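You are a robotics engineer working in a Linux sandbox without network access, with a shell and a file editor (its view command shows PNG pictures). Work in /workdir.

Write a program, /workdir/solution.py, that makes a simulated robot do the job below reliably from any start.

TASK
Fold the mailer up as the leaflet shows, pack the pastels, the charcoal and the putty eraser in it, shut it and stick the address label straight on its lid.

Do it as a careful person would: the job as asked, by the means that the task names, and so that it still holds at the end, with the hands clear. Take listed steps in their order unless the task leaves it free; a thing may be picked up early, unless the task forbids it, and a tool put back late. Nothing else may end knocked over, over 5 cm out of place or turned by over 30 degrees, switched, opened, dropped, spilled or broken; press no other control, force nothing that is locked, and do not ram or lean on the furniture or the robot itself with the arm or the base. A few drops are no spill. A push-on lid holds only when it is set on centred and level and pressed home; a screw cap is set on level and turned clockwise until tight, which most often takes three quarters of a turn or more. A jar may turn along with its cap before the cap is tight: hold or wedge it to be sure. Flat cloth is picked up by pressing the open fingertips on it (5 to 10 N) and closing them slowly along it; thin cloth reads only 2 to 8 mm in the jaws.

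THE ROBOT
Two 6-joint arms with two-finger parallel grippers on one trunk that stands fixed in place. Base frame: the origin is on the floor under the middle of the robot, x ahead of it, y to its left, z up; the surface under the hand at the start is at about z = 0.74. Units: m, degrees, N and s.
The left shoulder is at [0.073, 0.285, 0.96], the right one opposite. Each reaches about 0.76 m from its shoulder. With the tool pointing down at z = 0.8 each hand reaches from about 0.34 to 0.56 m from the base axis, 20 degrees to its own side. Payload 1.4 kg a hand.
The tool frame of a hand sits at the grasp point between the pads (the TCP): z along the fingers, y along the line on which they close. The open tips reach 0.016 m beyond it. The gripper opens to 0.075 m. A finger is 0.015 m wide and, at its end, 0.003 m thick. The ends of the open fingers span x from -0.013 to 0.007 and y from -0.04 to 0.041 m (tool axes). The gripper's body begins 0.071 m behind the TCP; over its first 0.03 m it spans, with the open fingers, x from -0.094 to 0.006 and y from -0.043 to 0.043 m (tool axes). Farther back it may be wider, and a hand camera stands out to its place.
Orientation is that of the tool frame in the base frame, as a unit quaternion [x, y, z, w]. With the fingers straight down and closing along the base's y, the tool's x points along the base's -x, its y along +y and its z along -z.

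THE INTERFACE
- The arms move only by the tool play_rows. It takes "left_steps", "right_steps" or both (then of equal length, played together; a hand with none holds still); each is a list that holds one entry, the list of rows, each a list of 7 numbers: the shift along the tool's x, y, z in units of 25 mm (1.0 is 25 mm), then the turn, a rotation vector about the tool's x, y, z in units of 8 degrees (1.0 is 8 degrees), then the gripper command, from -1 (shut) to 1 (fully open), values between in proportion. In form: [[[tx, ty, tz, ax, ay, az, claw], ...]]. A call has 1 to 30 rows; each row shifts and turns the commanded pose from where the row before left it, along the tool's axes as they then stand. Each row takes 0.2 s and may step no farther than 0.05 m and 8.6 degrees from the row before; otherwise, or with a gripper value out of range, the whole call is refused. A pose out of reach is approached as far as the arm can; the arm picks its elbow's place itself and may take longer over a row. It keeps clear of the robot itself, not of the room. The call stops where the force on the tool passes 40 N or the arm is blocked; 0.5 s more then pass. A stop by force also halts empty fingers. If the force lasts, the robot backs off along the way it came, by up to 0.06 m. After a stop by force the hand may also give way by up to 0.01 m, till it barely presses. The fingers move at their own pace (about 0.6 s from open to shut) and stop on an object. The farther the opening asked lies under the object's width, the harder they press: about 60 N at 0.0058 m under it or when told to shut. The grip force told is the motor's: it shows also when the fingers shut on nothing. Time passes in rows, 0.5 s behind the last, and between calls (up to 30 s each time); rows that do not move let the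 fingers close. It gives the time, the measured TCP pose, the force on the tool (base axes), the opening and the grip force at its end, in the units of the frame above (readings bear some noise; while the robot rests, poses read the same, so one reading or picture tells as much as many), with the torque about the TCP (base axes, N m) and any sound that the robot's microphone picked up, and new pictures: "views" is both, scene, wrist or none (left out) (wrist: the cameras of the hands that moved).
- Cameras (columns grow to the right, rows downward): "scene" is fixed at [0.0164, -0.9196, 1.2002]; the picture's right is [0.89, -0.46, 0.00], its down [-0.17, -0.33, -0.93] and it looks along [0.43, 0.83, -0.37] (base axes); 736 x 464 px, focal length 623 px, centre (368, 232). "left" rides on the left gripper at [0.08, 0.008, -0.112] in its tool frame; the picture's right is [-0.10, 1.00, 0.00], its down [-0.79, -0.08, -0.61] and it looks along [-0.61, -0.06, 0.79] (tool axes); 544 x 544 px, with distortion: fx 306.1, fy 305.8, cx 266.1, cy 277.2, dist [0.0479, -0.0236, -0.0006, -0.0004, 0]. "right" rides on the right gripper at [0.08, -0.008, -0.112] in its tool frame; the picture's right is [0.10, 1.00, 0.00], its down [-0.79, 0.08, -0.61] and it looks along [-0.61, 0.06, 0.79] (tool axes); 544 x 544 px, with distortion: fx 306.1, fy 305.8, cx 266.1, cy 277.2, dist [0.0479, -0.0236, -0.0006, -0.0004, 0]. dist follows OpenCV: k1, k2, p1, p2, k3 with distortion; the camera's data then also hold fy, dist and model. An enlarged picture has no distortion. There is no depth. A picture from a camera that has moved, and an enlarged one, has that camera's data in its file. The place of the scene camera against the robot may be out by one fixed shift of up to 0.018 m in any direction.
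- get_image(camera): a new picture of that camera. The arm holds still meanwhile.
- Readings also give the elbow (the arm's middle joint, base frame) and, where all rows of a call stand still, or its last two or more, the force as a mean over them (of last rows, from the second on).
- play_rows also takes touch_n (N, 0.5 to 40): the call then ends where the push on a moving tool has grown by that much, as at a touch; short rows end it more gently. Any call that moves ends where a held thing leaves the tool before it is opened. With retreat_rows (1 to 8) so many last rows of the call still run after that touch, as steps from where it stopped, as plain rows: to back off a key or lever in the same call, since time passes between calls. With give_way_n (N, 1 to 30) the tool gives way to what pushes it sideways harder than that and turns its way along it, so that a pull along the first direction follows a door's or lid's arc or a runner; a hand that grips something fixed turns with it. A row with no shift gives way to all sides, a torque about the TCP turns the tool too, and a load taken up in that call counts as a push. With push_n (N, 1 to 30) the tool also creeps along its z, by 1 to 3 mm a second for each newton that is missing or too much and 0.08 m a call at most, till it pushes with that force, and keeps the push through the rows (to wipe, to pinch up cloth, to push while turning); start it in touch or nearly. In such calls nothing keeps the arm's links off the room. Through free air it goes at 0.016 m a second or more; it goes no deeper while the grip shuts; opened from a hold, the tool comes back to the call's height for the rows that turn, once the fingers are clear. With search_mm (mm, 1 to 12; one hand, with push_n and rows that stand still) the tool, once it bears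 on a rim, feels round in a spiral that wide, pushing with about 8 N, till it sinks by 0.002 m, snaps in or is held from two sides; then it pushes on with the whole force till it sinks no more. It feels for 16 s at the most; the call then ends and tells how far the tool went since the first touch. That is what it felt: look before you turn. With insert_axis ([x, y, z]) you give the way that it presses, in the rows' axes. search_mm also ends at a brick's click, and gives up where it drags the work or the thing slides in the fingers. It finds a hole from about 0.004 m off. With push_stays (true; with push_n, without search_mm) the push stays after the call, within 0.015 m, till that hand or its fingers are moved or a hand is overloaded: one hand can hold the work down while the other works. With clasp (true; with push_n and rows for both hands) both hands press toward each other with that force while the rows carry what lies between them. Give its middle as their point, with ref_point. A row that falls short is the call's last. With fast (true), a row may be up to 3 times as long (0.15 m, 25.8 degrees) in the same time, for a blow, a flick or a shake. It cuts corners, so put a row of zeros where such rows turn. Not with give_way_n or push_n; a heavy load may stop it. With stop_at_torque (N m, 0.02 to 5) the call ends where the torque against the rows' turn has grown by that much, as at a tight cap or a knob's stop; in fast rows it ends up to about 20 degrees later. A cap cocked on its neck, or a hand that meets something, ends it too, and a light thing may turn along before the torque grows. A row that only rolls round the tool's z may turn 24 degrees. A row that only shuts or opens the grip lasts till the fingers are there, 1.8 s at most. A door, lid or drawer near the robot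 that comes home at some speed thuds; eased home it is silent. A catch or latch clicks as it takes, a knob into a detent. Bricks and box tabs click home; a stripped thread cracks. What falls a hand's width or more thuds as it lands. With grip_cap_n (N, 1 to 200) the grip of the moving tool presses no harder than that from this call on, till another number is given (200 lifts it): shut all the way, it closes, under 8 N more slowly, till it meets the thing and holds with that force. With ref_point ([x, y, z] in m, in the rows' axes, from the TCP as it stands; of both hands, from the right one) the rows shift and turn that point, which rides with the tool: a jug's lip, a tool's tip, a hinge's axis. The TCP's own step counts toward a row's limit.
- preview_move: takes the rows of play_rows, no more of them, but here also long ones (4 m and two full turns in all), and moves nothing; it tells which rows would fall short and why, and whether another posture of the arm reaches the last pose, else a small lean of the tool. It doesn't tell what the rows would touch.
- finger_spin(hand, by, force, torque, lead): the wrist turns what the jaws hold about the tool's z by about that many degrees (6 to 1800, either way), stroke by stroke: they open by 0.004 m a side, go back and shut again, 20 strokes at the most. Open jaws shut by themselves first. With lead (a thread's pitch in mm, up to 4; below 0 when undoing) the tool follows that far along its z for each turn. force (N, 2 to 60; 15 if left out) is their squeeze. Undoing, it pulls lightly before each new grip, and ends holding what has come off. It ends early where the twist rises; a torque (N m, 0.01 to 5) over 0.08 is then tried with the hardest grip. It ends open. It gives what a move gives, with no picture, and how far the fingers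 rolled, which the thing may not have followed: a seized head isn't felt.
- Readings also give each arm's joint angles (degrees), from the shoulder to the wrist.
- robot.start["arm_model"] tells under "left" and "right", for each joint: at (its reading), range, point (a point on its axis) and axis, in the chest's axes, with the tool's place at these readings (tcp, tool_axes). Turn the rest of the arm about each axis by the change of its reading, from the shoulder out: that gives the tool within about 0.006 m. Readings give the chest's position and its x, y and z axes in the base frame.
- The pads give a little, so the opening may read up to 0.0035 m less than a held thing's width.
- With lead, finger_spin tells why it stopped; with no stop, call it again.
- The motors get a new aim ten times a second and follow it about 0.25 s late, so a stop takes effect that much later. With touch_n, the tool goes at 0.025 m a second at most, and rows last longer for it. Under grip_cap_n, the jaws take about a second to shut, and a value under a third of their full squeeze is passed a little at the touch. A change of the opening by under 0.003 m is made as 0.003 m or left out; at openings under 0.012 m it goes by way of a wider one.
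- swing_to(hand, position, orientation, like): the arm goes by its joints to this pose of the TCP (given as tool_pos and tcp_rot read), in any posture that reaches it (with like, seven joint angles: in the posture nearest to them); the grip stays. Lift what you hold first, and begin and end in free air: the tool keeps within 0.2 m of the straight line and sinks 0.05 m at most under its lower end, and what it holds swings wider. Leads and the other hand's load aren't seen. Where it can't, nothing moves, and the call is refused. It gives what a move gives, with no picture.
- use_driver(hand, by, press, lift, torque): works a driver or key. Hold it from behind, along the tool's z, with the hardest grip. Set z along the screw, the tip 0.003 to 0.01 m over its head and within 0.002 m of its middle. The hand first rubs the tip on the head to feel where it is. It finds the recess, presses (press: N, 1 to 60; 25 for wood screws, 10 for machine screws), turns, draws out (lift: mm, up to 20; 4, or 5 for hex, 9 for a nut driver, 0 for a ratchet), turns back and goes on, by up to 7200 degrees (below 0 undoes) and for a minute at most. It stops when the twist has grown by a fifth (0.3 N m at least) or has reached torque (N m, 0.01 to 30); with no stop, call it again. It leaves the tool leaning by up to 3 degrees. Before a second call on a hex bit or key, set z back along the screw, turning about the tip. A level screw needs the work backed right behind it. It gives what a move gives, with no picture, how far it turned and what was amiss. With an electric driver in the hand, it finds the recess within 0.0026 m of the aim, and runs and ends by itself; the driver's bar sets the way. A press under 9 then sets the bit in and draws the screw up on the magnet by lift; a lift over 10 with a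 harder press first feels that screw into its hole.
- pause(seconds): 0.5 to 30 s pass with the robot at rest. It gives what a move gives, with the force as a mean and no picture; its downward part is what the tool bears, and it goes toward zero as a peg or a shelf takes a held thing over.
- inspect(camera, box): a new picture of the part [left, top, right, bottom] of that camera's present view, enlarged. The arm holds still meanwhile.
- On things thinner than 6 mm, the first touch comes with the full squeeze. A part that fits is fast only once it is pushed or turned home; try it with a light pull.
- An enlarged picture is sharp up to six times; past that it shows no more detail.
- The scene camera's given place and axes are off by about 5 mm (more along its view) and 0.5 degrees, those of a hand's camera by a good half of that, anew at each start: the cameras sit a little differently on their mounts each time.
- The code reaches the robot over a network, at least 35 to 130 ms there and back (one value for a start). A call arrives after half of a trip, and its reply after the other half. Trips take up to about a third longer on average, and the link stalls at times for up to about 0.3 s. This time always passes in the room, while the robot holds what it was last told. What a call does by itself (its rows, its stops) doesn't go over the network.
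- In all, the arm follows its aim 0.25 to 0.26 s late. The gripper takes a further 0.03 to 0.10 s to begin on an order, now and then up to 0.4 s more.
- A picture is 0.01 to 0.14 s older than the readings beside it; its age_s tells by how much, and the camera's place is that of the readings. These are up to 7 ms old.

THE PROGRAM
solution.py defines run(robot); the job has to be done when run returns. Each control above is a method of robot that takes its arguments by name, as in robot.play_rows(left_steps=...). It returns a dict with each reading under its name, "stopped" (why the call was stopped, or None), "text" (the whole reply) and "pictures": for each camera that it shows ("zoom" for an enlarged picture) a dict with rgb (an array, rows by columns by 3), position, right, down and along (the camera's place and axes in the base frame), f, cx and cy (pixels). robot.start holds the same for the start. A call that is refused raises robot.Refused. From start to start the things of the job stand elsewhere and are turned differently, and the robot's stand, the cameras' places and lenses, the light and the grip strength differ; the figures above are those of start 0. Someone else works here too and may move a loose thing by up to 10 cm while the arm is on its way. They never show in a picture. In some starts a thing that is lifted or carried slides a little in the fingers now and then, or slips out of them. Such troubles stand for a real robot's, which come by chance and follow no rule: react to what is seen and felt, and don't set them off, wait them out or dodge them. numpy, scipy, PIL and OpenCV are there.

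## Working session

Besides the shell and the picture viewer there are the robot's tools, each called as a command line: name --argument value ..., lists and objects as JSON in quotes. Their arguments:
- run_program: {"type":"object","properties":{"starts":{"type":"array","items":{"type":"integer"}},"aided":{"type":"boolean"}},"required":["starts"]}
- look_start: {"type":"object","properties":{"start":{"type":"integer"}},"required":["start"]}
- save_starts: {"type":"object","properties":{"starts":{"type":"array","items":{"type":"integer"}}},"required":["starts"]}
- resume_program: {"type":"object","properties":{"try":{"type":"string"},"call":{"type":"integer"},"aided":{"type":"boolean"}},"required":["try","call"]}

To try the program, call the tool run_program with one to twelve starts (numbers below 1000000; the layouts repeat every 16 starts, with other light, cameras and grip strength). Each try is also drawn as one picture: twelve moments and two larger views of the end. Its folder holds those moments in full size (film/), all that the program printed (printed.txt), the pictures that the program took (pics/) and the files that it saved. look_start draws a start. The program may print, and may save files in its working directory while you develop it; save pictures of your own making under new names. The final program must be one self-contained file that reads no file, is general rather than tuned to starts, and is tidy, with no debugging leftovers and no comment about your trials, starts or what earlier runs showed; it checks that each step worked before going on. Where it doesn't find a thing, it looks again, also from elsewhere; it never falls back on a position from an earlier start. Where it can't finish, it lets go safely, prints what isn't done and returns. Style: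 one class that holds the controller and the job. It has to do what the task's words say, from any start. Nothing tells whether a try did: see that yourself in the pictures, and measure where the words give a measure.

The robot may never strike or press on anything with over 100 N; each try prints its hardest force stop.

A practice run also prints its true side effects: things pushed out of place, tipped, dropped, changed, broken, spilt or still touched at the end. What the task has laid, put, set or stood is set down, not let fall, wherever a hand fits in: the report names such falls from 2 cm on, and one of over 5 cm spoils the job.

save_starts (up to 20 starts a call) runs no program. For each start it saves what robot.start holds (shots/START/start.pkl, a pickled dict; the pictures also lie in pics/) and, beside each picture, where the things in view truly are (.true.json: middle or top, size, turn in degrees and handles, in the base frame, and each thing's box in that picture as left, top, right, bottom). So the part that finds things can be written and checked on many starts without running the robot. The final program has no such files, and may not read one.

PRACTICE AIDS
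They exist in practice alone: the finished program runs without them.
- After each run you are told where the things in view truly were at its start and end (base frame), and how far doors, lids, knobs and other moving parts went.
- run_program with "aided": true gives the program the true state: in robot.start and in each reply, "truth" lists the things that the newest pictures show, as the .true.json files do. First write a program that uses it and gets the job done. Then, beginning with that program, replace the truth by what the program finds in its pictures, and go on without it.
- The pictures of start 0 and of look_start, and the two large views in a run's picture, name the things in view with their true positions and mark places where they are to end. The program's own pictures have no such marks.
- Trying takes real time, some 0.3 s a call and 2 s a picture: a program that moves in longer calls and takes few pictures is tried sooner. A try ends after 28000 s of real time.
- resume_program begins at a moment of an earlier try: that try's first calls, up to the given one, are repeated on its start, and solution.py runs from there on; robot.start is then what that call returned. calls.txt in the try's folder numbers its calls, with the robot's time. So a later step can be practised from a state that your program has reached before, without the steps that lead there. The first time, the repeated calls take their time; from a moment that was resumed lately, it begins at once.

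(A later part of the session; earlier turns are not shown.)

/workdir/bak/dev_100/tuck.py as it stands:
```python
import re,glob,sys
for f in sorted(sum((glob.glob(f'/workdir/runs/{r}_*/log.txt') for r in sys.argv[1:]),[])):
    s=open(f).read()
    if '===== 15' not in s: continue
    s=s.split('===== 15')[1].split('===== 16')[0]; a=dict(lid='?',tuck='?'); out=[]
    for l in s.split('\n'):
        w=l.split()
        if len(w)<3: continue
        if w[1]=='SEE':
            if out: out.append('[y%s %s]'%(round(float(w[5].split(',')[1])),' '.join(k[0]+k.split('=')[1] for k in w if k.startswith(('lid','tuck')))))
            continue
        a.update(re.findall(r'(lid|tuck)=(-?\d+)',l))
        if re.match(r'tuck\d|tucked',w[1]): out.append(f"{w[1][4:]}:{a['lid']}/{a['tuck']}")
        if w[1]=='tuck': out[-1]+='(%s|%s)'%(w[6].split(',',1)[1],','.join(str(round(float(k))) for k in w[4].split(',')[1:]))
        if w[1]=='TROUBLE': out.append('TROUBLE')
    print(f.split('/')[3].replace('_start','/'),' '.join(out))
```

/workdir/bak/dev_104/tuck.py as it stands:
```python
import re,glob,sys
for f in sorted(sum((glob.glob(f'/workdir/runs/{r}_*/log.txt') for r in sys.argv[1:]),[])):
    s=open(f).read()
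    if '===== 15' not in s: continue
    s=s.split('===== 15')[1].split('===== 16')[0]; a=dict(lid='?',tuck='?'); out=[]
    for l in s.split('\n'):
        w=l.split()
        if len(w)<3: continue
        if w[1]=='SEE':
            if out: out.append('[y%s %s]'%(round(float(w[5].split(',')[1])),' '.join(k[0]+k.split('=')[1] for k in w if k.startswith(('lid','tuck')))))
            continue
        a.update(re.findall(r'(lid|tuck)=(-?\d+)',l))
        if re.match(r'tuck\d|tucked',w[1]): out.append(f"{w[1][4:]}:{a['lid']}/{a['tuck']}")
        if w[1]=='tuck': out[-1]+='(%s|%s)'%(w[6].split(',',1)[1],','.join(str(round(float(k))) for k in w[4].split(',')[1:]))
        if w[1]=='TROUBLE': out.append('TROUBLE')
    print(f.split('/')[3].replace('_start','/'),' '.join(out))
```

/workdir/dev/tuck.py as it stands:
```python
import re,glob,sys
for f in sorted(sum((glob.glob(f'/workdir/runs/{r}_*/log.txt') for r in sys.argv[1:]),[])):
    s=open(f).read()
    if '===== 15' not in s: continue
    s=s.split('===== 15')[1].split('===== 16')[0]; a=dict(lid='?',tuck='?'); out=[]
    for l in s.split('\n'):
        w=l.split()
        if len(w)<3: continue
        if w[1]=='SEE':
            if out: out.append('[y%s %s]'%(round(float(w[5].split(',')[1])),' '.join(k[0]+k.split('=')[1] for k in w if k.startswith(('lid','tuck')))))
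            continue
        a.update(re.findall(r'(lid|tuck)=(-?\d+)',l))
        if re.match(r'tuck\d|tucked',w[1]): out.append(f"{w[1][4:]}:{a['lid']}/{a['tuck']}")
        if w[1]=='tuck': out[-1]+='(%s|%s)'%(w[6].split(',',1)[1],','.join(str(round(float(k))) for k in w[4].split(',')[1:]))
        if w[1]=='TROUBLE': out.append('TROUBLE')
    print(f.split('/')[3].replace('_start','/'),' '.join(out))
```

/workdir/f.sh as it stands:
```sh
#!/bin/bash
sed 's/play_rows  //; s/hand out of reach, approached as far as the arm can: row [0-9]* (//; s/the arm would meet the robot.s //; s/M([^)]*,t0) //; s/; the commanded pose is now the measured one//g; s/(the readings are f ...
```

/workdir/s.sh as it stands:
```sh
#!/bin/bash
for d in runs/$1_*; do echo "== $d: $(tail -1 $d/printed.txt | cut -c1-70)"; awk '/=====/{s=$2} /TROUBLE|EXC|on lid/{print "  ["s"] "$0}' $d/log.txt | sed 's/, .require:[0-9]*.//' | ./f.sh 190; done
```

```bash
cd /workdir && ./s.sh 105 && python3 dev/tuck.py 105
```

```text
== runs/105_start100: The mailer is folded, packed, shut and labelled.
  [17] 600 on lid [10.  0.] 2.0000000000000004
== runs/105_start109: The mailer is folded, packed, shut and labelled.
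  [7] 310 TROUBLE the right side's tabs haven't clicked home ['side:1541']
  [7] 327 TROUBLE stopped in row 23 (right hand): the force on the tool passed its limit at 49 N ; the commanded pose is now the measured on ['side:1531', 'side_wall:1500', 'roll_side:1479',
  [17] 651 on lid [6. 0.] 1.5000000000000004
== runs/105_start49: The mailer is folded, packed, shut and labelled.
  [17] 592 TROUBLE the label isn't seen on the lid ['press_label:1926']
  [17] 654 on lid [6.958 0.784] 3.0000000000000036
== runs/105_start61: Not done: shut the lid; lay the label on the lid; press the label on
  [15] 493 TROUBLE an arm is halted time and again ['shut:1686', 'tuck_in:1678', 'bend:1651', 'turning:2065', 'turning:1161', 'move:830', 'move:830', 'move:830', 'move:828']
  [15] 537 TROUBLE the lid doesn't stay shut ['shut:1698']
  [15] 547 TROUBLE an arm is halted time and again ['shut:1692', 'move:830', 'move:830', 'move:830', 'move:828']
  [15] 563 TROUBLE the lid doesn't stay shut ['shut:1698']
== runs/105_start76: The mailer is folded, packed, shut and labelled.
  [11] 415 TROUBLE the fingers don't hold the putty eraser ['pack:1803', 'put_in:1784', 'check_hold:1779']
  [17] 639 on lid [5.001 3.956] 2.5000000000000013
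== runs/105_start77: The mailer is folded, packed, shut and labelled.
  [17] 583 on lid [12.  0.] 1.5000000000000022
== runs/105_start79: The mailer is folded, packed, shut and labelled.
  [17] 629 on lid [5.758 2.616] 4.500000000000003
== runs/105_start83: The mailer is folded, packed, shut and labelled.
  [17] 599 TROUBLE the label isn't seen on the lid ['press_label:1926']
  [17] 661 TROUBLE the label isn't seen on the lid ['press_label:1926']
  [17] 723 TROUBLE the label isn't seen on the lid ['press_label:1926']
  [17] 785 on lid [7.043 3.045] 2.499999999999996
== runs/105_start88: The mailer is folded, packed, shut and labelled.
  [17] 593 on lid [7.956 0.999] 2.5000000000000027
== runs/105_start93: The mailer is folded, packed, shut and labelled.
  [2] 53 TROUBLE stopped in row 14 (left hand): the force on the tool passed its limit at 63 N  ['front_wall:1309', 'pry:1111', 'turning:2065', 'turning:1161', 'move:827', 'after_halt:840']
  [11] 397 TROUBLE the fingers don't hold the putty eraser ['pack:1803', 'put_in:1784', 'check_hold:1779']
  [17] 610 on lid [16. -2.] 0.4999999999999961
== runs/105_start94: The mailer is folded, packed, shut and labelled.
  [17] 572 on lid [9.001 1.956] 2.499999999999999
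== runs/105_start95: Not done: fold up the back wall; roll in one side; roll in the other s
  [5] 157 TROUBLE stopped in row 4 (left hand): the force on the tool passed its limit at 40 N  ['back_wall:1354', 'withdraw:1167', 'move:827', 'after_halt:840']
  [5] 178 TROUBLE the mailer isn't seen where it was ['back_wall:1355', 'hook:1136', 'locate:934']
  [5] 207 TROUBLE the fingers have missed the lid panel ['catch_lid:1379', 'pinch:1214']
  [5] 215 TROUBLE the fingers have missed the lid panel ['catch_lid:1379', 'pinch:1214']
  [5] 219 TROUBLE the lid can't be caught ['back_wall:1362']
  [5] 220 TROUBLE the right hand can't reach [ 0.486 -0.109  0.902] ['let_go:1950', 'release:1277', 'move:816', 'plan:851']
  [5] 227 TROUBLE the right hand can't reach [ 0.513 -0.095  0.901]: [ 12.  79.   1. 109.  38. 269.] ['back_wall:1364', 'take_lid:1384', 'pinch:1209', 'glide:863', 'posture:789']
105/100 42:39/81(1,-3|-56,142) [y-8 l43(39)] 43:43/111(8,2|-42,124) 66:67/117(7,7|-50,85) [y-10 l69(67) t107(117)] 68:75/101(4,5|-53,82) ed:86/94 [y-1 l87(91)]
105/109 42:35/82(-1,-3|-56,146) [y-6 l39(35)] 43:40/113(8,4|-41,122) 66:66/118(7,9|-49,86) [y-10 l68(66) t107(118)] 68:74/102(3,6|-50,83) ed:87/92 [y4 l86(92)]
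105/49 42:41/82(-0,1|-54,138) [y-7 l45(41)] 43:46/113(5,4|-39,123) 66:68/116(6,10|-50,83) [y-8 l69 t107(116)] 68:76/101(2,6|-52,81) ed:86/93 [y0 l86(92)]
105/61 42:36/94(-1,-1|-53,139) [y-8 l38(36) t81(94)] 43:37/118(4,-0|-39,127) 66:18/71(1,1|-46,90) [y-43 l44(18) t107(71)] 66:15/69(-0,1|-45,90) [y-49 l44(15) t107(69)] 66:15/66(0,-6|-46,96) [y-48 l66(14) t107(66)] TROUBLE [y-9 l14 t60(57)] [y2 l15] 42:35/87(-0,-2|-56,145) [y3 l48(35)] 43:54/88(4,1|-37,126) 66:78/71(-1,-11|-42,103) [y5 l81(78) t107(71)] 68:79/69(0,-28|-50,115) ed:84/65 [y4 l78 t67(70)] TROUBLE [y0 l78 t68(70)] TROUBLE [y8 l74 t65(70)] [y3 l58(55)] TROUBLE [y0 l58(55) t62(64)]
105/76 42:41/82(0,-2|-55,141) [y-7 l45(41)] 43:45/116(5,3|-40,123) 66:70/116(6,9|-50,83) [y-9 l72(70) t107(116)] 68:78/100(3,7|-53,79) ed:91/88 [y3 l87(92)]
105/77 42:41/83(-3,-2|-52,141) [y-5 l45(41)] 43:43/117(3,2|-37,124) 66:64/120(2,8|-46,84) [y-9 l66(64) t107(120)] 68:74/102(-1,7|-49,80) ed:84/95 [y5 l87(92)]
105/79 42:40/80(1,-1|-57,141) [y-7 l44(40)] 43:45/115(7,5|-41,122) 66:67/117(7,9|-50,84) [y-11 l69(67) t107(117)] 68:77/100(3,6|-52,81) ed:89/90 [y2 l87(92)]
105/83 42:39/82(0,1|-55,139) [y-6 l43(39)] 43:42/111(8,4|-42,124) 66:64/116(7,9|-51,84) [y-10 l66(64) t107(116)] 68:77/100(3,7|-53,81) ed:85/95 [y0 l86(91)]
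105/88 42:37/84(1,-3|-56,142) [y-6 l41(37) t79(84)] 43:40/112(8,2|-43,125) 66:63/117(7,5|-51,87) [y-11 l65(63) t107(117)] 68:72/103(4,4|-54,82) ed:78/99 [y1 l87(91)]
105/93 42:40/80(-1,-2|-55,142) [y-5 l44(40)] 43:44/109(7,2|-41,124) 66:68/112(7,8|-51,84) [y-8 l71(68) t107(112)] 68:75/101(3,6|-52,81) ed:84/95 [y4 l87(92)]
105/94 42:38/82(1,-1|-56,141) [y-6 l42(38)] 43:41/111(7,3|-42,124) 66:66/115(7,8|-51,84) [y-10 l68(66) t107(115)] 68:74/102(3,6|-53,81) ed:80/98 [y1 l87(91)]
```

```bash
cd /workdir && cat dev/lid.py dev/fin.py
```

```text
    # ------------------------------------------------------------ the lid's flaps

    def bending(self, h, grip, angles, rests, weight):
        """The pose in which a hand that pinches a flap of the lid holds the creases at `angles` against their spring."""
        point, R = self.held(grip, **angles)
        creases = [self.crease(name, **angles) for name in ("back", *angles)]
        A = np.array([np.r_[np.cross(C[:3, 0], (point - C[:3, 3]) * MM), C[:3, 0]] for C in creases])
        moments = [0] + [crease_moment(name, angle, rests[name]) for name, angle in angles.items()]
        effort, slack = np.diag([100.0] * 3 + [0.5] * 3), np.diag([0.1] + [1e-4] * len(angles))
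        load = np.r_[-weight * UP, 0, 0, 0]
        wrench = load + effort @ A.T @ np.linalg.solve(A @ effort @ A.T + slack, moments - A @ load)
        return self.pressing(h, point, R, wrench[:3], moment=wrench[3:])

    def between(self, **ends):
        """The states through which the creases pass on their way to these angles."""
        begins = [self.angles[name] for name in ends]
        count = int(np.abs(np.subtract(list(ends.values()), begins)).max() / 12) + 2
        return [dict(zip(ends, k)) for k in np.linspace(begins, list(ends.values()), count)[1:]]

    def carry(self, grips, rests, lid, angle, weight=0):
        """Takes pinched flaps of the lid, and the lid by them, to these angles."""
        states = self.between(lid=lid, **{grip.panel: angle for grip in grips.values()})
        self.turning({h: [self.bending(h, grip, {name: state[name] for name in ("lid", grip.panel)},
                                       {"lid": max(rests[0], state["lid"] - 6), grip.panel: rests[1]}, weight)
                          for state in states] for h, grip in grips.items()}, states, speed=0.08, rest=1)
        self.note(list(grips)[0], 'carried')

    def fold_tuck(self):
        self.clamp("left", lean=38)
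        self.park("right")
        grips = {"right": grip_on("tuck", (15, 272), (-0.6, -1), (1, 0))}
        self.pinch("right", grips["right"], 75, tuck=36)
        self.carry(grips, (self.angles["lid"], 0), -32, 112)
        self.dwell("right", 'bent')
        self.carry(grips, (-6, 68), -3, 73)
        self.release("right")
        self.angles.update(lid=-3, tuck=66)
        self.side_view("right", lid=(-60, 20), tuck=(0, 120))
        require(self.angles["tuck"] > 45, "the tuck flap isn't folded")

    def fold_wing(self, h):
        """One finger pushes the wing round while the other comes to back the lid, and the two squeeze the fold."""
        s, name = SIDE[h], "wing" + h[0].upper()
        R = rx(-2) @ ry(s * 62) @ down(90 - 90 * s)

        def fork(wing, lid, back, off=0.0, pushing=False):
            P = panel_poses({**self.angles, "lid": lid, name: wing})[name]
            point = apply(P, np.array([s * 129, 192, -off]) * MM) / MM
            gap = np.clip(61 + back - point[1], 0, 75)
            force = P[:3, 2] * (1, wing < 90, 0) * crease_moment(name, wing) / (42 * MM) * pushing
            return self.pressing(h, point, R, force, np.array([-7.5, s * gap / 2, 16]) * MM), gap

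        self.clamp(OTHER[h], lean=25 if h == "left" else 38)
        self.side_view(h, lid=(-45, 15))
        start = fork(0, self.angles["lid"], -99, off=24)[0]
        self.glide({h: shifted(start, self.mailer[:3, :3] @ (s * 55, 0, 25) * MM)}, jaws=0)
        self.move({h: start}, rest=1)
        way = [(12, self.angles["lid"], -99), (20, 6, -30), (40, 7, -15), (60, 4, 5), (78, 2, 18), (95, 0, 18), (112, 0, 10),
               (128, 0, 3), (140, 0, 0), (151, 0, 0)]
        path, gaps = zip(*(fork(*row, pushing=True) for row in way))
        self.turning({h: path}, [{name: wing, "lid": lid} for wing, lid, _ in way], jaws=list(gaps), speed=0.04, rest=2)
        self.dwell(h, 'squeezed')
        way = [(135, 0, 3), (115, 0, 8), (95, 0, 12), (75, 0, 12)]
        path, gaps = zip(*(fork(*row) for row in way))
        self.turning({h: path}, [{name: max(wing, 92), "lid": lid} for wing, lid, _ in way], jaws=list(gaps), speed=0.06)
        self.move({h: shifted(self.goal[h], self.mailer[:3, :3] @ (s * 60, 0, 20) * MM)})
        self.note(h, 'free')
        self.park(h)
        self.side_view(h, lid=(-30, 15), **{name: (0, 120)})
        require(self.angles[name] > 78, f"the lid's {h} wing isn't folded in")

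    def spot(self, panel, place, off=0.0, **angles):
        """A place (mm) on a panel's outer face, and the way into the panel there."""
        P = panel_poses({**self.angles, **angles})[panel]
        return apply(P, np.array([*place, -3 - off]) * MM) / MM, P[:3, 2]

    def tuck_in(self):
        """One hand presses the lid down while the other bends the tuck flap in behind the front wall."""
        on_lid, tuck_spot, rest = rx(-6) @ ry(-35) @ down(180), (-7, 284), self.angles["tuck"]

        def on_tuck(lid):
            return rx(np.interp(lid, (-15, 45), (20, 50))) @ ry(25) @ down(0)

        def lever(lid):
            return np.interp(lid, (18, 42), (55, 35))

        def bending(tuck):
            return PANELS["tuck"].stiffness * (tuck - rest) / (40 * MM)

        def pusher(lid, tuck):
            point, normal = self.spot("tuck", tuck_spot, 3, lid=lid, tuck=tuck)
            return self.pressing("right", point, on_tuck(lid), normal * bending(tuck))

        def backer(lid, tuck):
            point, normal = self.spot("lid", (7, 130 + lever(lid)), lid=lid)
            moment = 0.33 - bending(tuck) * (30 + 114 * np.cos(np.radians(tuck))) * MM
            return self.pressing("left", point, on_lid, normal * moment / (lever(lid) * MM))

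        def bend(lid, tuck, harder=0.0):
            states = self.between(lid=lid, tuck=tuck)
            self.turning({"left": [shifted(backer(**state), -harder * MM * UP) for state in states],
                          "right": [pusher(**state) for state in states]}, states, speed=0.03, rest=2)
            self.note("left", 'tuck%d' % lid)
            self.note("right", 'tuck')

        self.release(*HANDS)
        self.side_view("right", lid=(-30, 70))
        lid = self.angles["lid"]
        self.glide({"right": self.at(self.spot("tuck", tuck_spot, 30)[0] + (30, -10, 25), on_tuck(lid))}, jaws=0)
        self.move({"right": [self.at(self.spot("tuck", tuck_spot, off)[0], on_tuck(lid)) for off in (25, 6)]}, speed=0.08, rest=1)
        states = self.between(lid=max(18, lid + 4), tuck=rest + 8)
        self.turning({"right": [pusher(**state) for state in states]}, states, speed=0.05, rest=1)
        self.note("right", 'lowered')
        over = self.spot("lid", (7, 130 + lever(self.angles["lid"])), 18)[0]
        self.glide({"left": self.at(over + (-110, 0, 50), on_lid)}, jaws=0)
        self.move({"left": self.at(over, on_lid)}, rest=1)
        self.move({"left": backer(**states[-1])}, speed=0.04, rest=1)
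        self.note("left", 'backed')
        bend(42, rest + 14)
        self.locate("right", lid=(20, 70))
        bend(43, 110)
        for harder in (0, 4, 8):
            bend(66, 107, harder)
            self.locate("left", lid=(20, 85))
            if self.angles["lid"] > 64:
                break
        require(self.angles["lid"] > 62, "the tuck flap doesn't go in")
        bend(68, 102, harder)
        self.move({"right": self.hand("right") @ pose((0, 0, -20 * MM)),
                   "left": self.pressing("left", self.tip("left"), on_lid, -11 * UP)}, speed=0.04)
        self.note("left", 'tucked')
        self.move({"right": self.at((10, -75, 140), on_tuck(0))})

    def shut(self):
        if self.angles["lid"] < 72:
            self.tuck_in()
        R, states = rx(27) @ ry(25) @ down(0), [dict(lid=lid, tuck=171 - 0.9 * lid) for lid in (66, 75, 85, 90)]
        self.glide({"right": self.at((0, -25, 135), R)}, jaws=0)
        self.turning({"right": [self.pressing("right", self.spot("lid", (-7, 222), **state)[0], R, -5 * UP) for state in states]},
                     states, speed=0.05)
        self.note("right", 'down')
        self.move({"right": self.pressing("right", self.tip("right"), R, -18 * UP)}, speed=0.04)
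        self.dwell("right", 'home', 30)
        self.lift_off(*(h for h in HANDS if self.tip(h)[2] < 150), height=150)
        self.park("left")
        self.angles.update(lid=91.5, tuck=88, wingL=92, wingR=92)
        self.side_view("right", lid=(0, 95))
        require(self.angles["lid"] > 84.5, "the lid doesn't stay shut")
        self.lock(back=90.5, lid=91, tuck=88, wingL=92, wingR=92)

    # ------------------------------------------------------------ the goods

    def present_tray(self):
        """Slides the open mailer to where the right hand can load it."""
        self.home = flat_pose(0.39, np.clip(self.label[1, 3] - 0.355, -0.025, 0), -90)
        self.clamp("left" if self.mailer[1, 3] > 0 else "right")
        self.release(*HANDS)
        self.side_view("right", lid=(-45, 15))

    def grip_for(self, name, top):
        """A grip that the right hand can take with the thing in view: its turn on the thing's top, the hand's pose in
        that turned frame, and the thing's size along and across the fingers."""
        length, width, height = PRINTS[name].size
        for lean in (8, -12) if length < 60 else (8, 0):
            for yaw in (90, 270, 0, 180) if length < 60 else (0, 180):
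                grip = SimpleNamespace(turn=pose(R=rz(yaw)), size=(width, length) if yaw % 180 else (length, width),
                                       pose=hand_at(np.array([PACKING[name][0], 0, 4.5 - height]) * MM, ry(lean) @ down(0)))
                goal = top @ grip.turn @ grip.pose
                if (goal @ MOUNTS["right"])[0, 3] > PLATFORM_FRONT and self.can_reach("right", goal):
                    return grip
        raise Unfinished(f"the {name} can't be reached")

    def feel_down(self, h, level):
        """Lowers the fingertips until they, or what they hold, touch down at about this level, and takes the load off."""
        low = shifted(self.goal[h], (level - 6 * MM - apply(self.hand(h), POINT)[2]) * UP)
        self.move({h: shifted(low, 18 * MM * UP)}, speed=0.1)
        self.move({h: low}, speed=0.04, rest=1)
        self.move({h: shifted(low, max(apply(self.hand(h), POINT)[2] - level + 6 * MM, 0) * UP)})

    def take_hold(self, name, top, grip, beyond=0.0):
        """Shuts the fingers on a thing's sides, so far (mm) `beyond` the grip's place, and gives the hand's pose."""
        h, relative = "right", grip.turn @ shifted(grip.pose, (beyond * MM, 0, 0))
        self.glide({h: shifted(top @ grip.turn @ grip.pose, 60 * MM * UP)}, jaws=75)
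        self.move({h: shifted(self.goal[h], -32 * MM * UP)}, rest=2)
        top = self.sight(h, name, top, least=0.5, reach=20, swing=12)
        require(top is not None, f"the camera has lost the {name}")
        self.move({h: shifted(top @ relative, 22 * MM * UP)}, jaws=grip.size[1] + 23, rest=1)
        self.settle(h, self.goal[h], within=1.5 * MM, tries=2)
        self.feel_down(h, BOARD)
        self.move({h: shifted(self.goal[h], 3 * MM * UP)})
        self.jaws(h, 0, grip_cap_n=PACKING[name][1], rest=7)
        self.note(h, 'gripped')
        return top @ relative

    def make_room(self, name, top, grip):
        """Where other goods lie too near a thing for the fingers, slides it away by a free end; gives its top's new pose."""
        h, (length, width), frame = "right", grip.size, top @ grip.turn @ pose((PACKING[name][0] * MM, 0, 0))
        here = np.clip(top[:2, 3], np.min(GOODS_PLACES, 0), np.max(GOODS_PLACES, 0))
        others = {other: self.search(h, other, [here], top[2, 3], least=0.55, reach=120)
                  for other in list(PACKING)[list(PACKING).index(name) + 1:]}
        rims = np.vstack([np.empty((0, 3))] + [apply(inv(frame) @ T, rim(other)[0]) / MM
                                               for other, T in others.items() if T is not None])

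        def room(beyond):
            near = rims[np.abs(rims[:, 0] - beyond + 3) < 15, 1]
            return np.array([np.min(s * near[s * near > 0] - width / 2, initial=48) for s in (-1, 1)])

        if room(0).min() > 19:
            return top
        places = np.linspace(2 - length / 2, length / 2 - 2, 30) - PACKING[name][0]
        self.take_hold(name, top, grip, max(places, key=lambda beyond: min(room(beyond).min(), 20) - abs(beyond) / 100))
        aside = frame[:3, 1] * np.diff(room(0)) / 2 * MM
        self.move({h: shifted(self.goal[h], aside + 2 * MM * UP)}, speed=0.04, rest=1)
        self.note(h, 'aside')
        self.jaws(h, width + 9, grip_cap_n=200, rest=2)
        self.move({h: shifted(self.goal[h], 60 * MM * UP)})
        return shifted(top, aside)

    def put_in(self, name, top):
        """Carries a thing over the mailer's side and sets it on the floor, the hand leaning away from the nearer wall."""
        h, grip, (end, row) = "right", self.grip_for(name, top), PACKING[name][2]
        length, width = grip.size
        place = self.mailer @ pose(np.array([end + length / 2, row, 2 + PRINTS[name].size[2]]) * MM, rx(row / 2.2))
        over = place @ pose(98 * MM * UP) @ grip.pose

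        def check_hold():
            if self.gap(h) < 10 * MM:
                self.set_down = None
            require(abs(self.gap(h) / MM - width) < 6, f"the fingers don't hold the {name}")

        around = self.take_hold(name, self.make_room(name, top, grip), grip)
        self.set_down = h, around
        self.move({h: shifted(around, (TABLE + 0.12 - around[2, 3]) * UP)}, speed=0.1)
        check_hold()
        self.glide({h: shifted(over, self.mailer[:3, 0] * (0.28 - (end + length / 2) * MM))})
        check_hold()
        self.move({h: over}, rest=1)
        self.note(h, 'over')
        self.set_down = h, place @ grip.pose
        self.settle(h, over, within=1.5 * MM, tries=2)
        self.move({h: shifted(self.goal[h], place[:3, 2] * -72 * MM)}, speed=0.1)
        check_hold()
        self.feel_down(h, TABLE + 9 * MM)
        self.note(h, 'set')
        self.jaws(h, width + 9, grip_cap_n=200, rest=2)
        self.set_down = None
        self.move({h: shifted(self.goal[h], place[:3, 2] * 98 * MM)})

    def pack(self, name):
        h, height = "right", PRINTS[name].size[2] * MM
        top = self.search(h, name, GOODS_PLACES, BOARD + height)
        if top is not None and (np.abs(inv(self.mailer) @ top)[:2, 3] > (0.095, 0.06)).any():
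            self.put_in(name, top)
        self.side_view(h, lid=(-45, 15))
        self.glide({h: self.facing((95, -25, 275), (15, 0, 20))}, jaws=75, rest=2)
        top = self.sight(h, name, self.mailer @ pose((CARD + height) * UP), least=0.45, reach=70)
        require(top is not None, f"the {name} can't be seen in the mailer")
        x, y = (inv(self.mailer) @ top)[:2, 3] / MM
        self.say('in mailer', round(x), round(y))
        if name == "charcoal" and -4 < y < 32:
            self.nudge_back(x, y - PRINTS[name].size[1] / 2)

    def nudge_back(self, x, face):
        """Slides what has been set down to the back wall, which leaves the front of the floor free."""
        h, R = "right", ry(8) @ down(0)
        self.hover(h, (x, face - 15), R, jaws=0)
        self.move({h: self.at((x, face - 15, 32), R)}, rest=1)
        self.move({h: [self.at((x, face - 15, 9), R), self.at((x, 23, 9), R)]}, speed=0.04, rest=1)
        self.note(h, 'nudged')
        self.move({h: [self.at((x, 0, z), R) for z in (20, 130)]})
        self.side_view(h, lid=(-45, 15))

    # ------------------------------------------------------------ the label

    def find_label(self):
        places = LABEL_PLACES if self.label is None else [self.label[:2, 3]] + LABEL_PLACES
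        label = self.search("left", "label", places, FEEDER, swing=24)
        require(label is not None, "the label can't be found")
        self.label = label

    def on_label(self, pitch=46, twist=0):
        """How the left hand is turned on the label: where that lies near the robot's body, it leans away from this."""
        return rx(pitch) @ rz(twist) @ ry(np.interp(self.label[0, 3], (0.315, 0.34), (-38, -30))) @ down(0)

    def take_label(self):
        """Pinches the end that overhangs the feeder and lifts the label off."""
        def by(y, z, steeper=0):
            return self.label @ hand_at(np.array([-4, y, z]) * MM, self.on_label(pitch - steeper, twist), CORNER)

        way_in = (-36, 70, 6), (-43, 34, 6), (-45, 14, 6), (-37, 0)
        self.find_label()
        self.jaws("left", 50, rest=1)
        for pitch, twist in LABEL_GRIPS:
            if self.can_reach("left", *(shifted(by(*row), (-5 * MM, 0, 0)) for row in way_in)):
                break
        self.glide({"left": by(*way_in[0])})
        self.move({"left": by(*way_in[1])}, speed=0.08, rest=2)
        seen = fit_label(self.look("left"), [self.label], np.array([10 * MM] * 3 + [0.04] * 3))
        require(seen is not None, "the label isn't where it was seen")
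        self.say('label off', (apply(inv(self.label) @ seen, (0, -0.04, 0)) - (0, -0.04, 0)) / MM, pitch, twist)
        self.label = shifted(self.label, apply(seen, (0, -0.04, 0)) - apply(self.label, (0, -0.04, 0)))
        self.move({"left": [by(*row) for row in way_in[2:]]}, speed=0.05, rest=1)
        self.settle("left", self.goal["left"], within=1.5 * MM, tries=2)
        self.note("left", 'at label', CORNER)
        self.jaws("left", 40)
        self.set_down = "left", by(-38, 14)
        self.move({"left": [by(-37, 3), by(-37, 10)]}, jaws=[18, 0], speed=0.01, rest=3)
        self.note("left", 'label pinched', CORNER)
        self.move({"left": [by(-34, 35), by(-20, 80), by(-10, 125)]}, speed=0.05)

    def lay_label(self):
        """Measures how the label hangs in the fingers, sets its far edge on the lid and lays it down from there."""
        def holding(y, z):
            return self.at((7, y, 72 + z), self.on_label(), CORNER)

        pinched = inv(holding(0, 0)) @ self.mailer @ pose(np.array([11, 0, 72]) * MM, rx(-54.5))
        hangs = [pinched @ pose(R=rz(angle)) @ pose((0, 37 * MM, 0)) for angle in (0, -12, 12, -24, 24)]
        spread = np.array([6 * MM, 5 * MM, 2 * MM, 0.04, 0.02, 0.12])
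        self.glide({"left": holding(-25, 125)})
        for y in (-25, -10, -35):
            self.move({"left": holding(y, 92)}, speed=0.06, rest=3)
            seen = fit_label(self.look("right"), [self.hand("left") @ T for T in hangs], spread, free=84)
            if seen is not None:
                break
        require(seen is not None, "the label isn't in the fingers")
        slip = inv(self.hand("left") @ hangs[0]) @ seen
        self.say('slip', slip[:3, 3] / MM, yaw_of(slip))
        mend = hangs[0] @ inv(flat_pose(*slip[:2, 3], yaw_of(slip), 0)) @ inv(hangs[0])
        way = [holding(y, z) @ mend for y, z in LAYING]
        way = [T for T in way if self.over_lid(T)]
        self.move({"left": holding(LAYING[0][0], 92) @ mend}, speed=0.06, rest=1)
        self.move({"left": way}, speed=0.03, rest=1)
        self.set_down = None
        self.note("left", 'laid', CORNER)
        R = rx(5) @ ry(28) @ down(0)
        self.glide({"right": self.at((50, 30, 125), R)}, jaws=0)
        self.dab((5, 30), R)
        self.jaws("left", 16, rest=3)
        self.move({"left": [shifted(way[-1], self.mailer[:3, :3] @ k * MM) for k in ((0, -42, 2), (0, -48, 54))]}, speed=0.04)
        self.park("left")
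        self.lift_off("right", height=90)

    def over_lid(self, T):
        """Whether a hand in this pose keeps clear of the shut mailer."""
        points = np.vstack([(hull[:, None] * u + hull * (1 - u)).reshape(-1, 3) for hull in hand_hulls(0.016) for u in (0.25, 0.5)])
        return not (np.abs(apply(inv(self.mailer) @ T, points)) < (0.098, 0.057, 0.069)).all(1).any()

    def dab(self, spot, R):
        z = 72 + 0.04 * spot[1] + 7 * abs(R[2, 0])
        self.move({"right": self.at((*spot, z + 12), R)}, speed=0.1)
        self.move({"right": [self.at((*spot, z - 1), R), self.pressing("right", (*spot, z), R, -9 * UP)]}, speed=0.05, rest=1)

    def label_on_lid(self):
        self.glide({"right": self.facing((200, 20, 260), (13, 10, 85))}, jaws=75, rest=2)
        self.tried(self.locate, "right")
        return self.sight("right", "label", self.mailer @ pose(72 * MM * UP), least=0.3, reach=40, swing=30)

    def stick_label(self):
        self.home = flat_pose(0.39, 0.04, -102)
        self.slide_home(75, 74, within=14)
        if self.label_on_lid() is None:
            self.take_label()
            self.lay_label()

    def press_label(self):
        """Presses the label on from its far end to its near one, and checks how it lies."""
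        R = rx(8) @ ry(12) @ down(0)
        self.glide({"right": self.at((11, 40, 100), R)}, jaws=0)
        for y in np.linspace(47.5, -47.5, 6):
            for x in (11, -13, 35):
                self.dab((x, y), R)
                self.move({"right": shifted(self.hand("right"), 10 * MM * UP)})
            self.note("right", 'dab')
        self.lift_off("right", height=150)
        label = self.label_on_lid()
        require(label is not None, "the label isn't seen on the lid")
        self.say('on lid', (inv(self.mailer) @ label)[:2, 3] / MM, yaw_of(inv(self.mailer) @ label))
        require(abs(yaw_of(inv(self.mailer) @ label)) < 8, "the label lies askew")
        self.park("right")

    # ------------------------------------------------------------ the whole job

    def stand_back(self, h):
        """Opens a hand a little and takes it up and away, leaning it as the arm's reach asks."""
        self.withdraw(h, opening=self.gap(h) / MM + 12, by=15)
        R = (inv(self.mailer) @ self.hand(h))[:3, :3]
        point = (self.tip(h) - 50 * R[:, 2]) * (1, 1, 0) + 175 * UP
        goals = [self.at(point, rx(lean) @ R) for lean in (0, 15, 30)]
        self.glide({h: max(goals, key=lambda T: min(any_inverse(self.chain[h], self.errors[h], T)[1], 3))})

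    def let_go(self, keep=()):
        """Sets down what a hand carries and takes the hands clear, but for one that has a panel to `keep`."""
        if self.set_down:
            (h, T), self.set_down = self.set_down, None
            self.move({h: [shifted(T, max(0.0, self.goal[h][2, 3] - T[2, 3]) * UP), T]}, speed=0.08)
        for h in sorted(HANDS, key=lambda h: h in self.holding):
            if h not in self.holding and np.abs(self.aimed[h] - PARKED).max() > 1 and self.tip(h)[2] < 165:
                self.stand_back(h)
            if self.holding.get(h) not in keep or not MM < self.gap(h) < 9 * MM:
                self.release(h)

    def look_again(self, creases):
        """Finds the mailer anew, and how the creases that were last worked on stand."""
        doubt = {name: (-45, 125) for name in creases if name not in self.locked}
        for h in HANDS if any(name.endswith("L") for name in creases) else HANDS[::-1]:
            if h not in self.holding:
                if self.tried(self.side_view, h, **doubt):
                    return
                self.park(h)

    def tried(self, action, *args, **options):
        try:
            action(*args, **options)
            return True
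        except (Unfinished, self.robot.Refused, np.linalg.LinAlgError) as trouble:
            print("Trouble:", trouble)
            self.troubled(trouble)
            return False

    def attempt(self, step, creases):
        for keep in (("front", "lid"), ("front", "lid"), (), ()):
            if self.tried(step):
                return True
            if self.mailer is not None:
                if not self.tried(self.let_go, keep):
                    self.tried(self.let_go)
                self.tried(self.look_again, creases)
        return False

    def steps(self):
        """The job: each step's name, its method and the creases that it works on."""
        h, g = HANDS if self.home is None or self.label[1, 3] > min(0.355, self.label[0, 3]) else HANDS[::-1]
        H, G = h[0].upper(), g[0].upper()
        return [("find the mailer", self.survey, []),
                ("lay the blank square", self.square_up, []),
                ("fold up the front wall", partial(self.front_wall, h), ["front"]),
                ("fold in one front ear", partial(self.front_ear, g), ["front", "fear" + G]),
                ("fold in the other front ear", partial(self.front_ear, h), ["front", "fear" + H]),
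                ("fold up the back wall", partial(self.back_wall, h), ["back", "lid"]),
                ("roll in one side", partial(self.side, h), ["back", "lid", "outer" + H, "inner" + H]),
                ("roll in the other side", partial(self.side, g), ["outer" + G, "inner" + G]),
                ("set the mailer ready", self.present_tray, ["lid"]),
                *[(f"pack the {name}", partial(self.pack, name), ["lid"]) for name in PACKING],
                ("fold the tuck flap", self.fold_tuck, ["lid", "tuck"]),
                ("fold the right wing", partial(self.fold_wing, "right"), ["lid", "wingR"]),
                ("fold the left wing", partial(self.fold_wing, "left"), ["lid", "wingL"]),
                ("shut the lid", self.shut, ["lid", "tuck"]),
                ("lay the label on the lid", self.stick_label, []),
                ("press the label on", self.press_label, [])]

    def run(self, first=0):
        for i in range(first, len(self.steps())):
            name, step, creases = self.steps()[i]
            self.starting(i, name)
            if not self.attempt(step, creases):
                print("Not done:", "; ".join(name for name, _, _ in self.steps()[i:]))
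                return
        print("The mailer is folded, packed, shut and labelled.")
```

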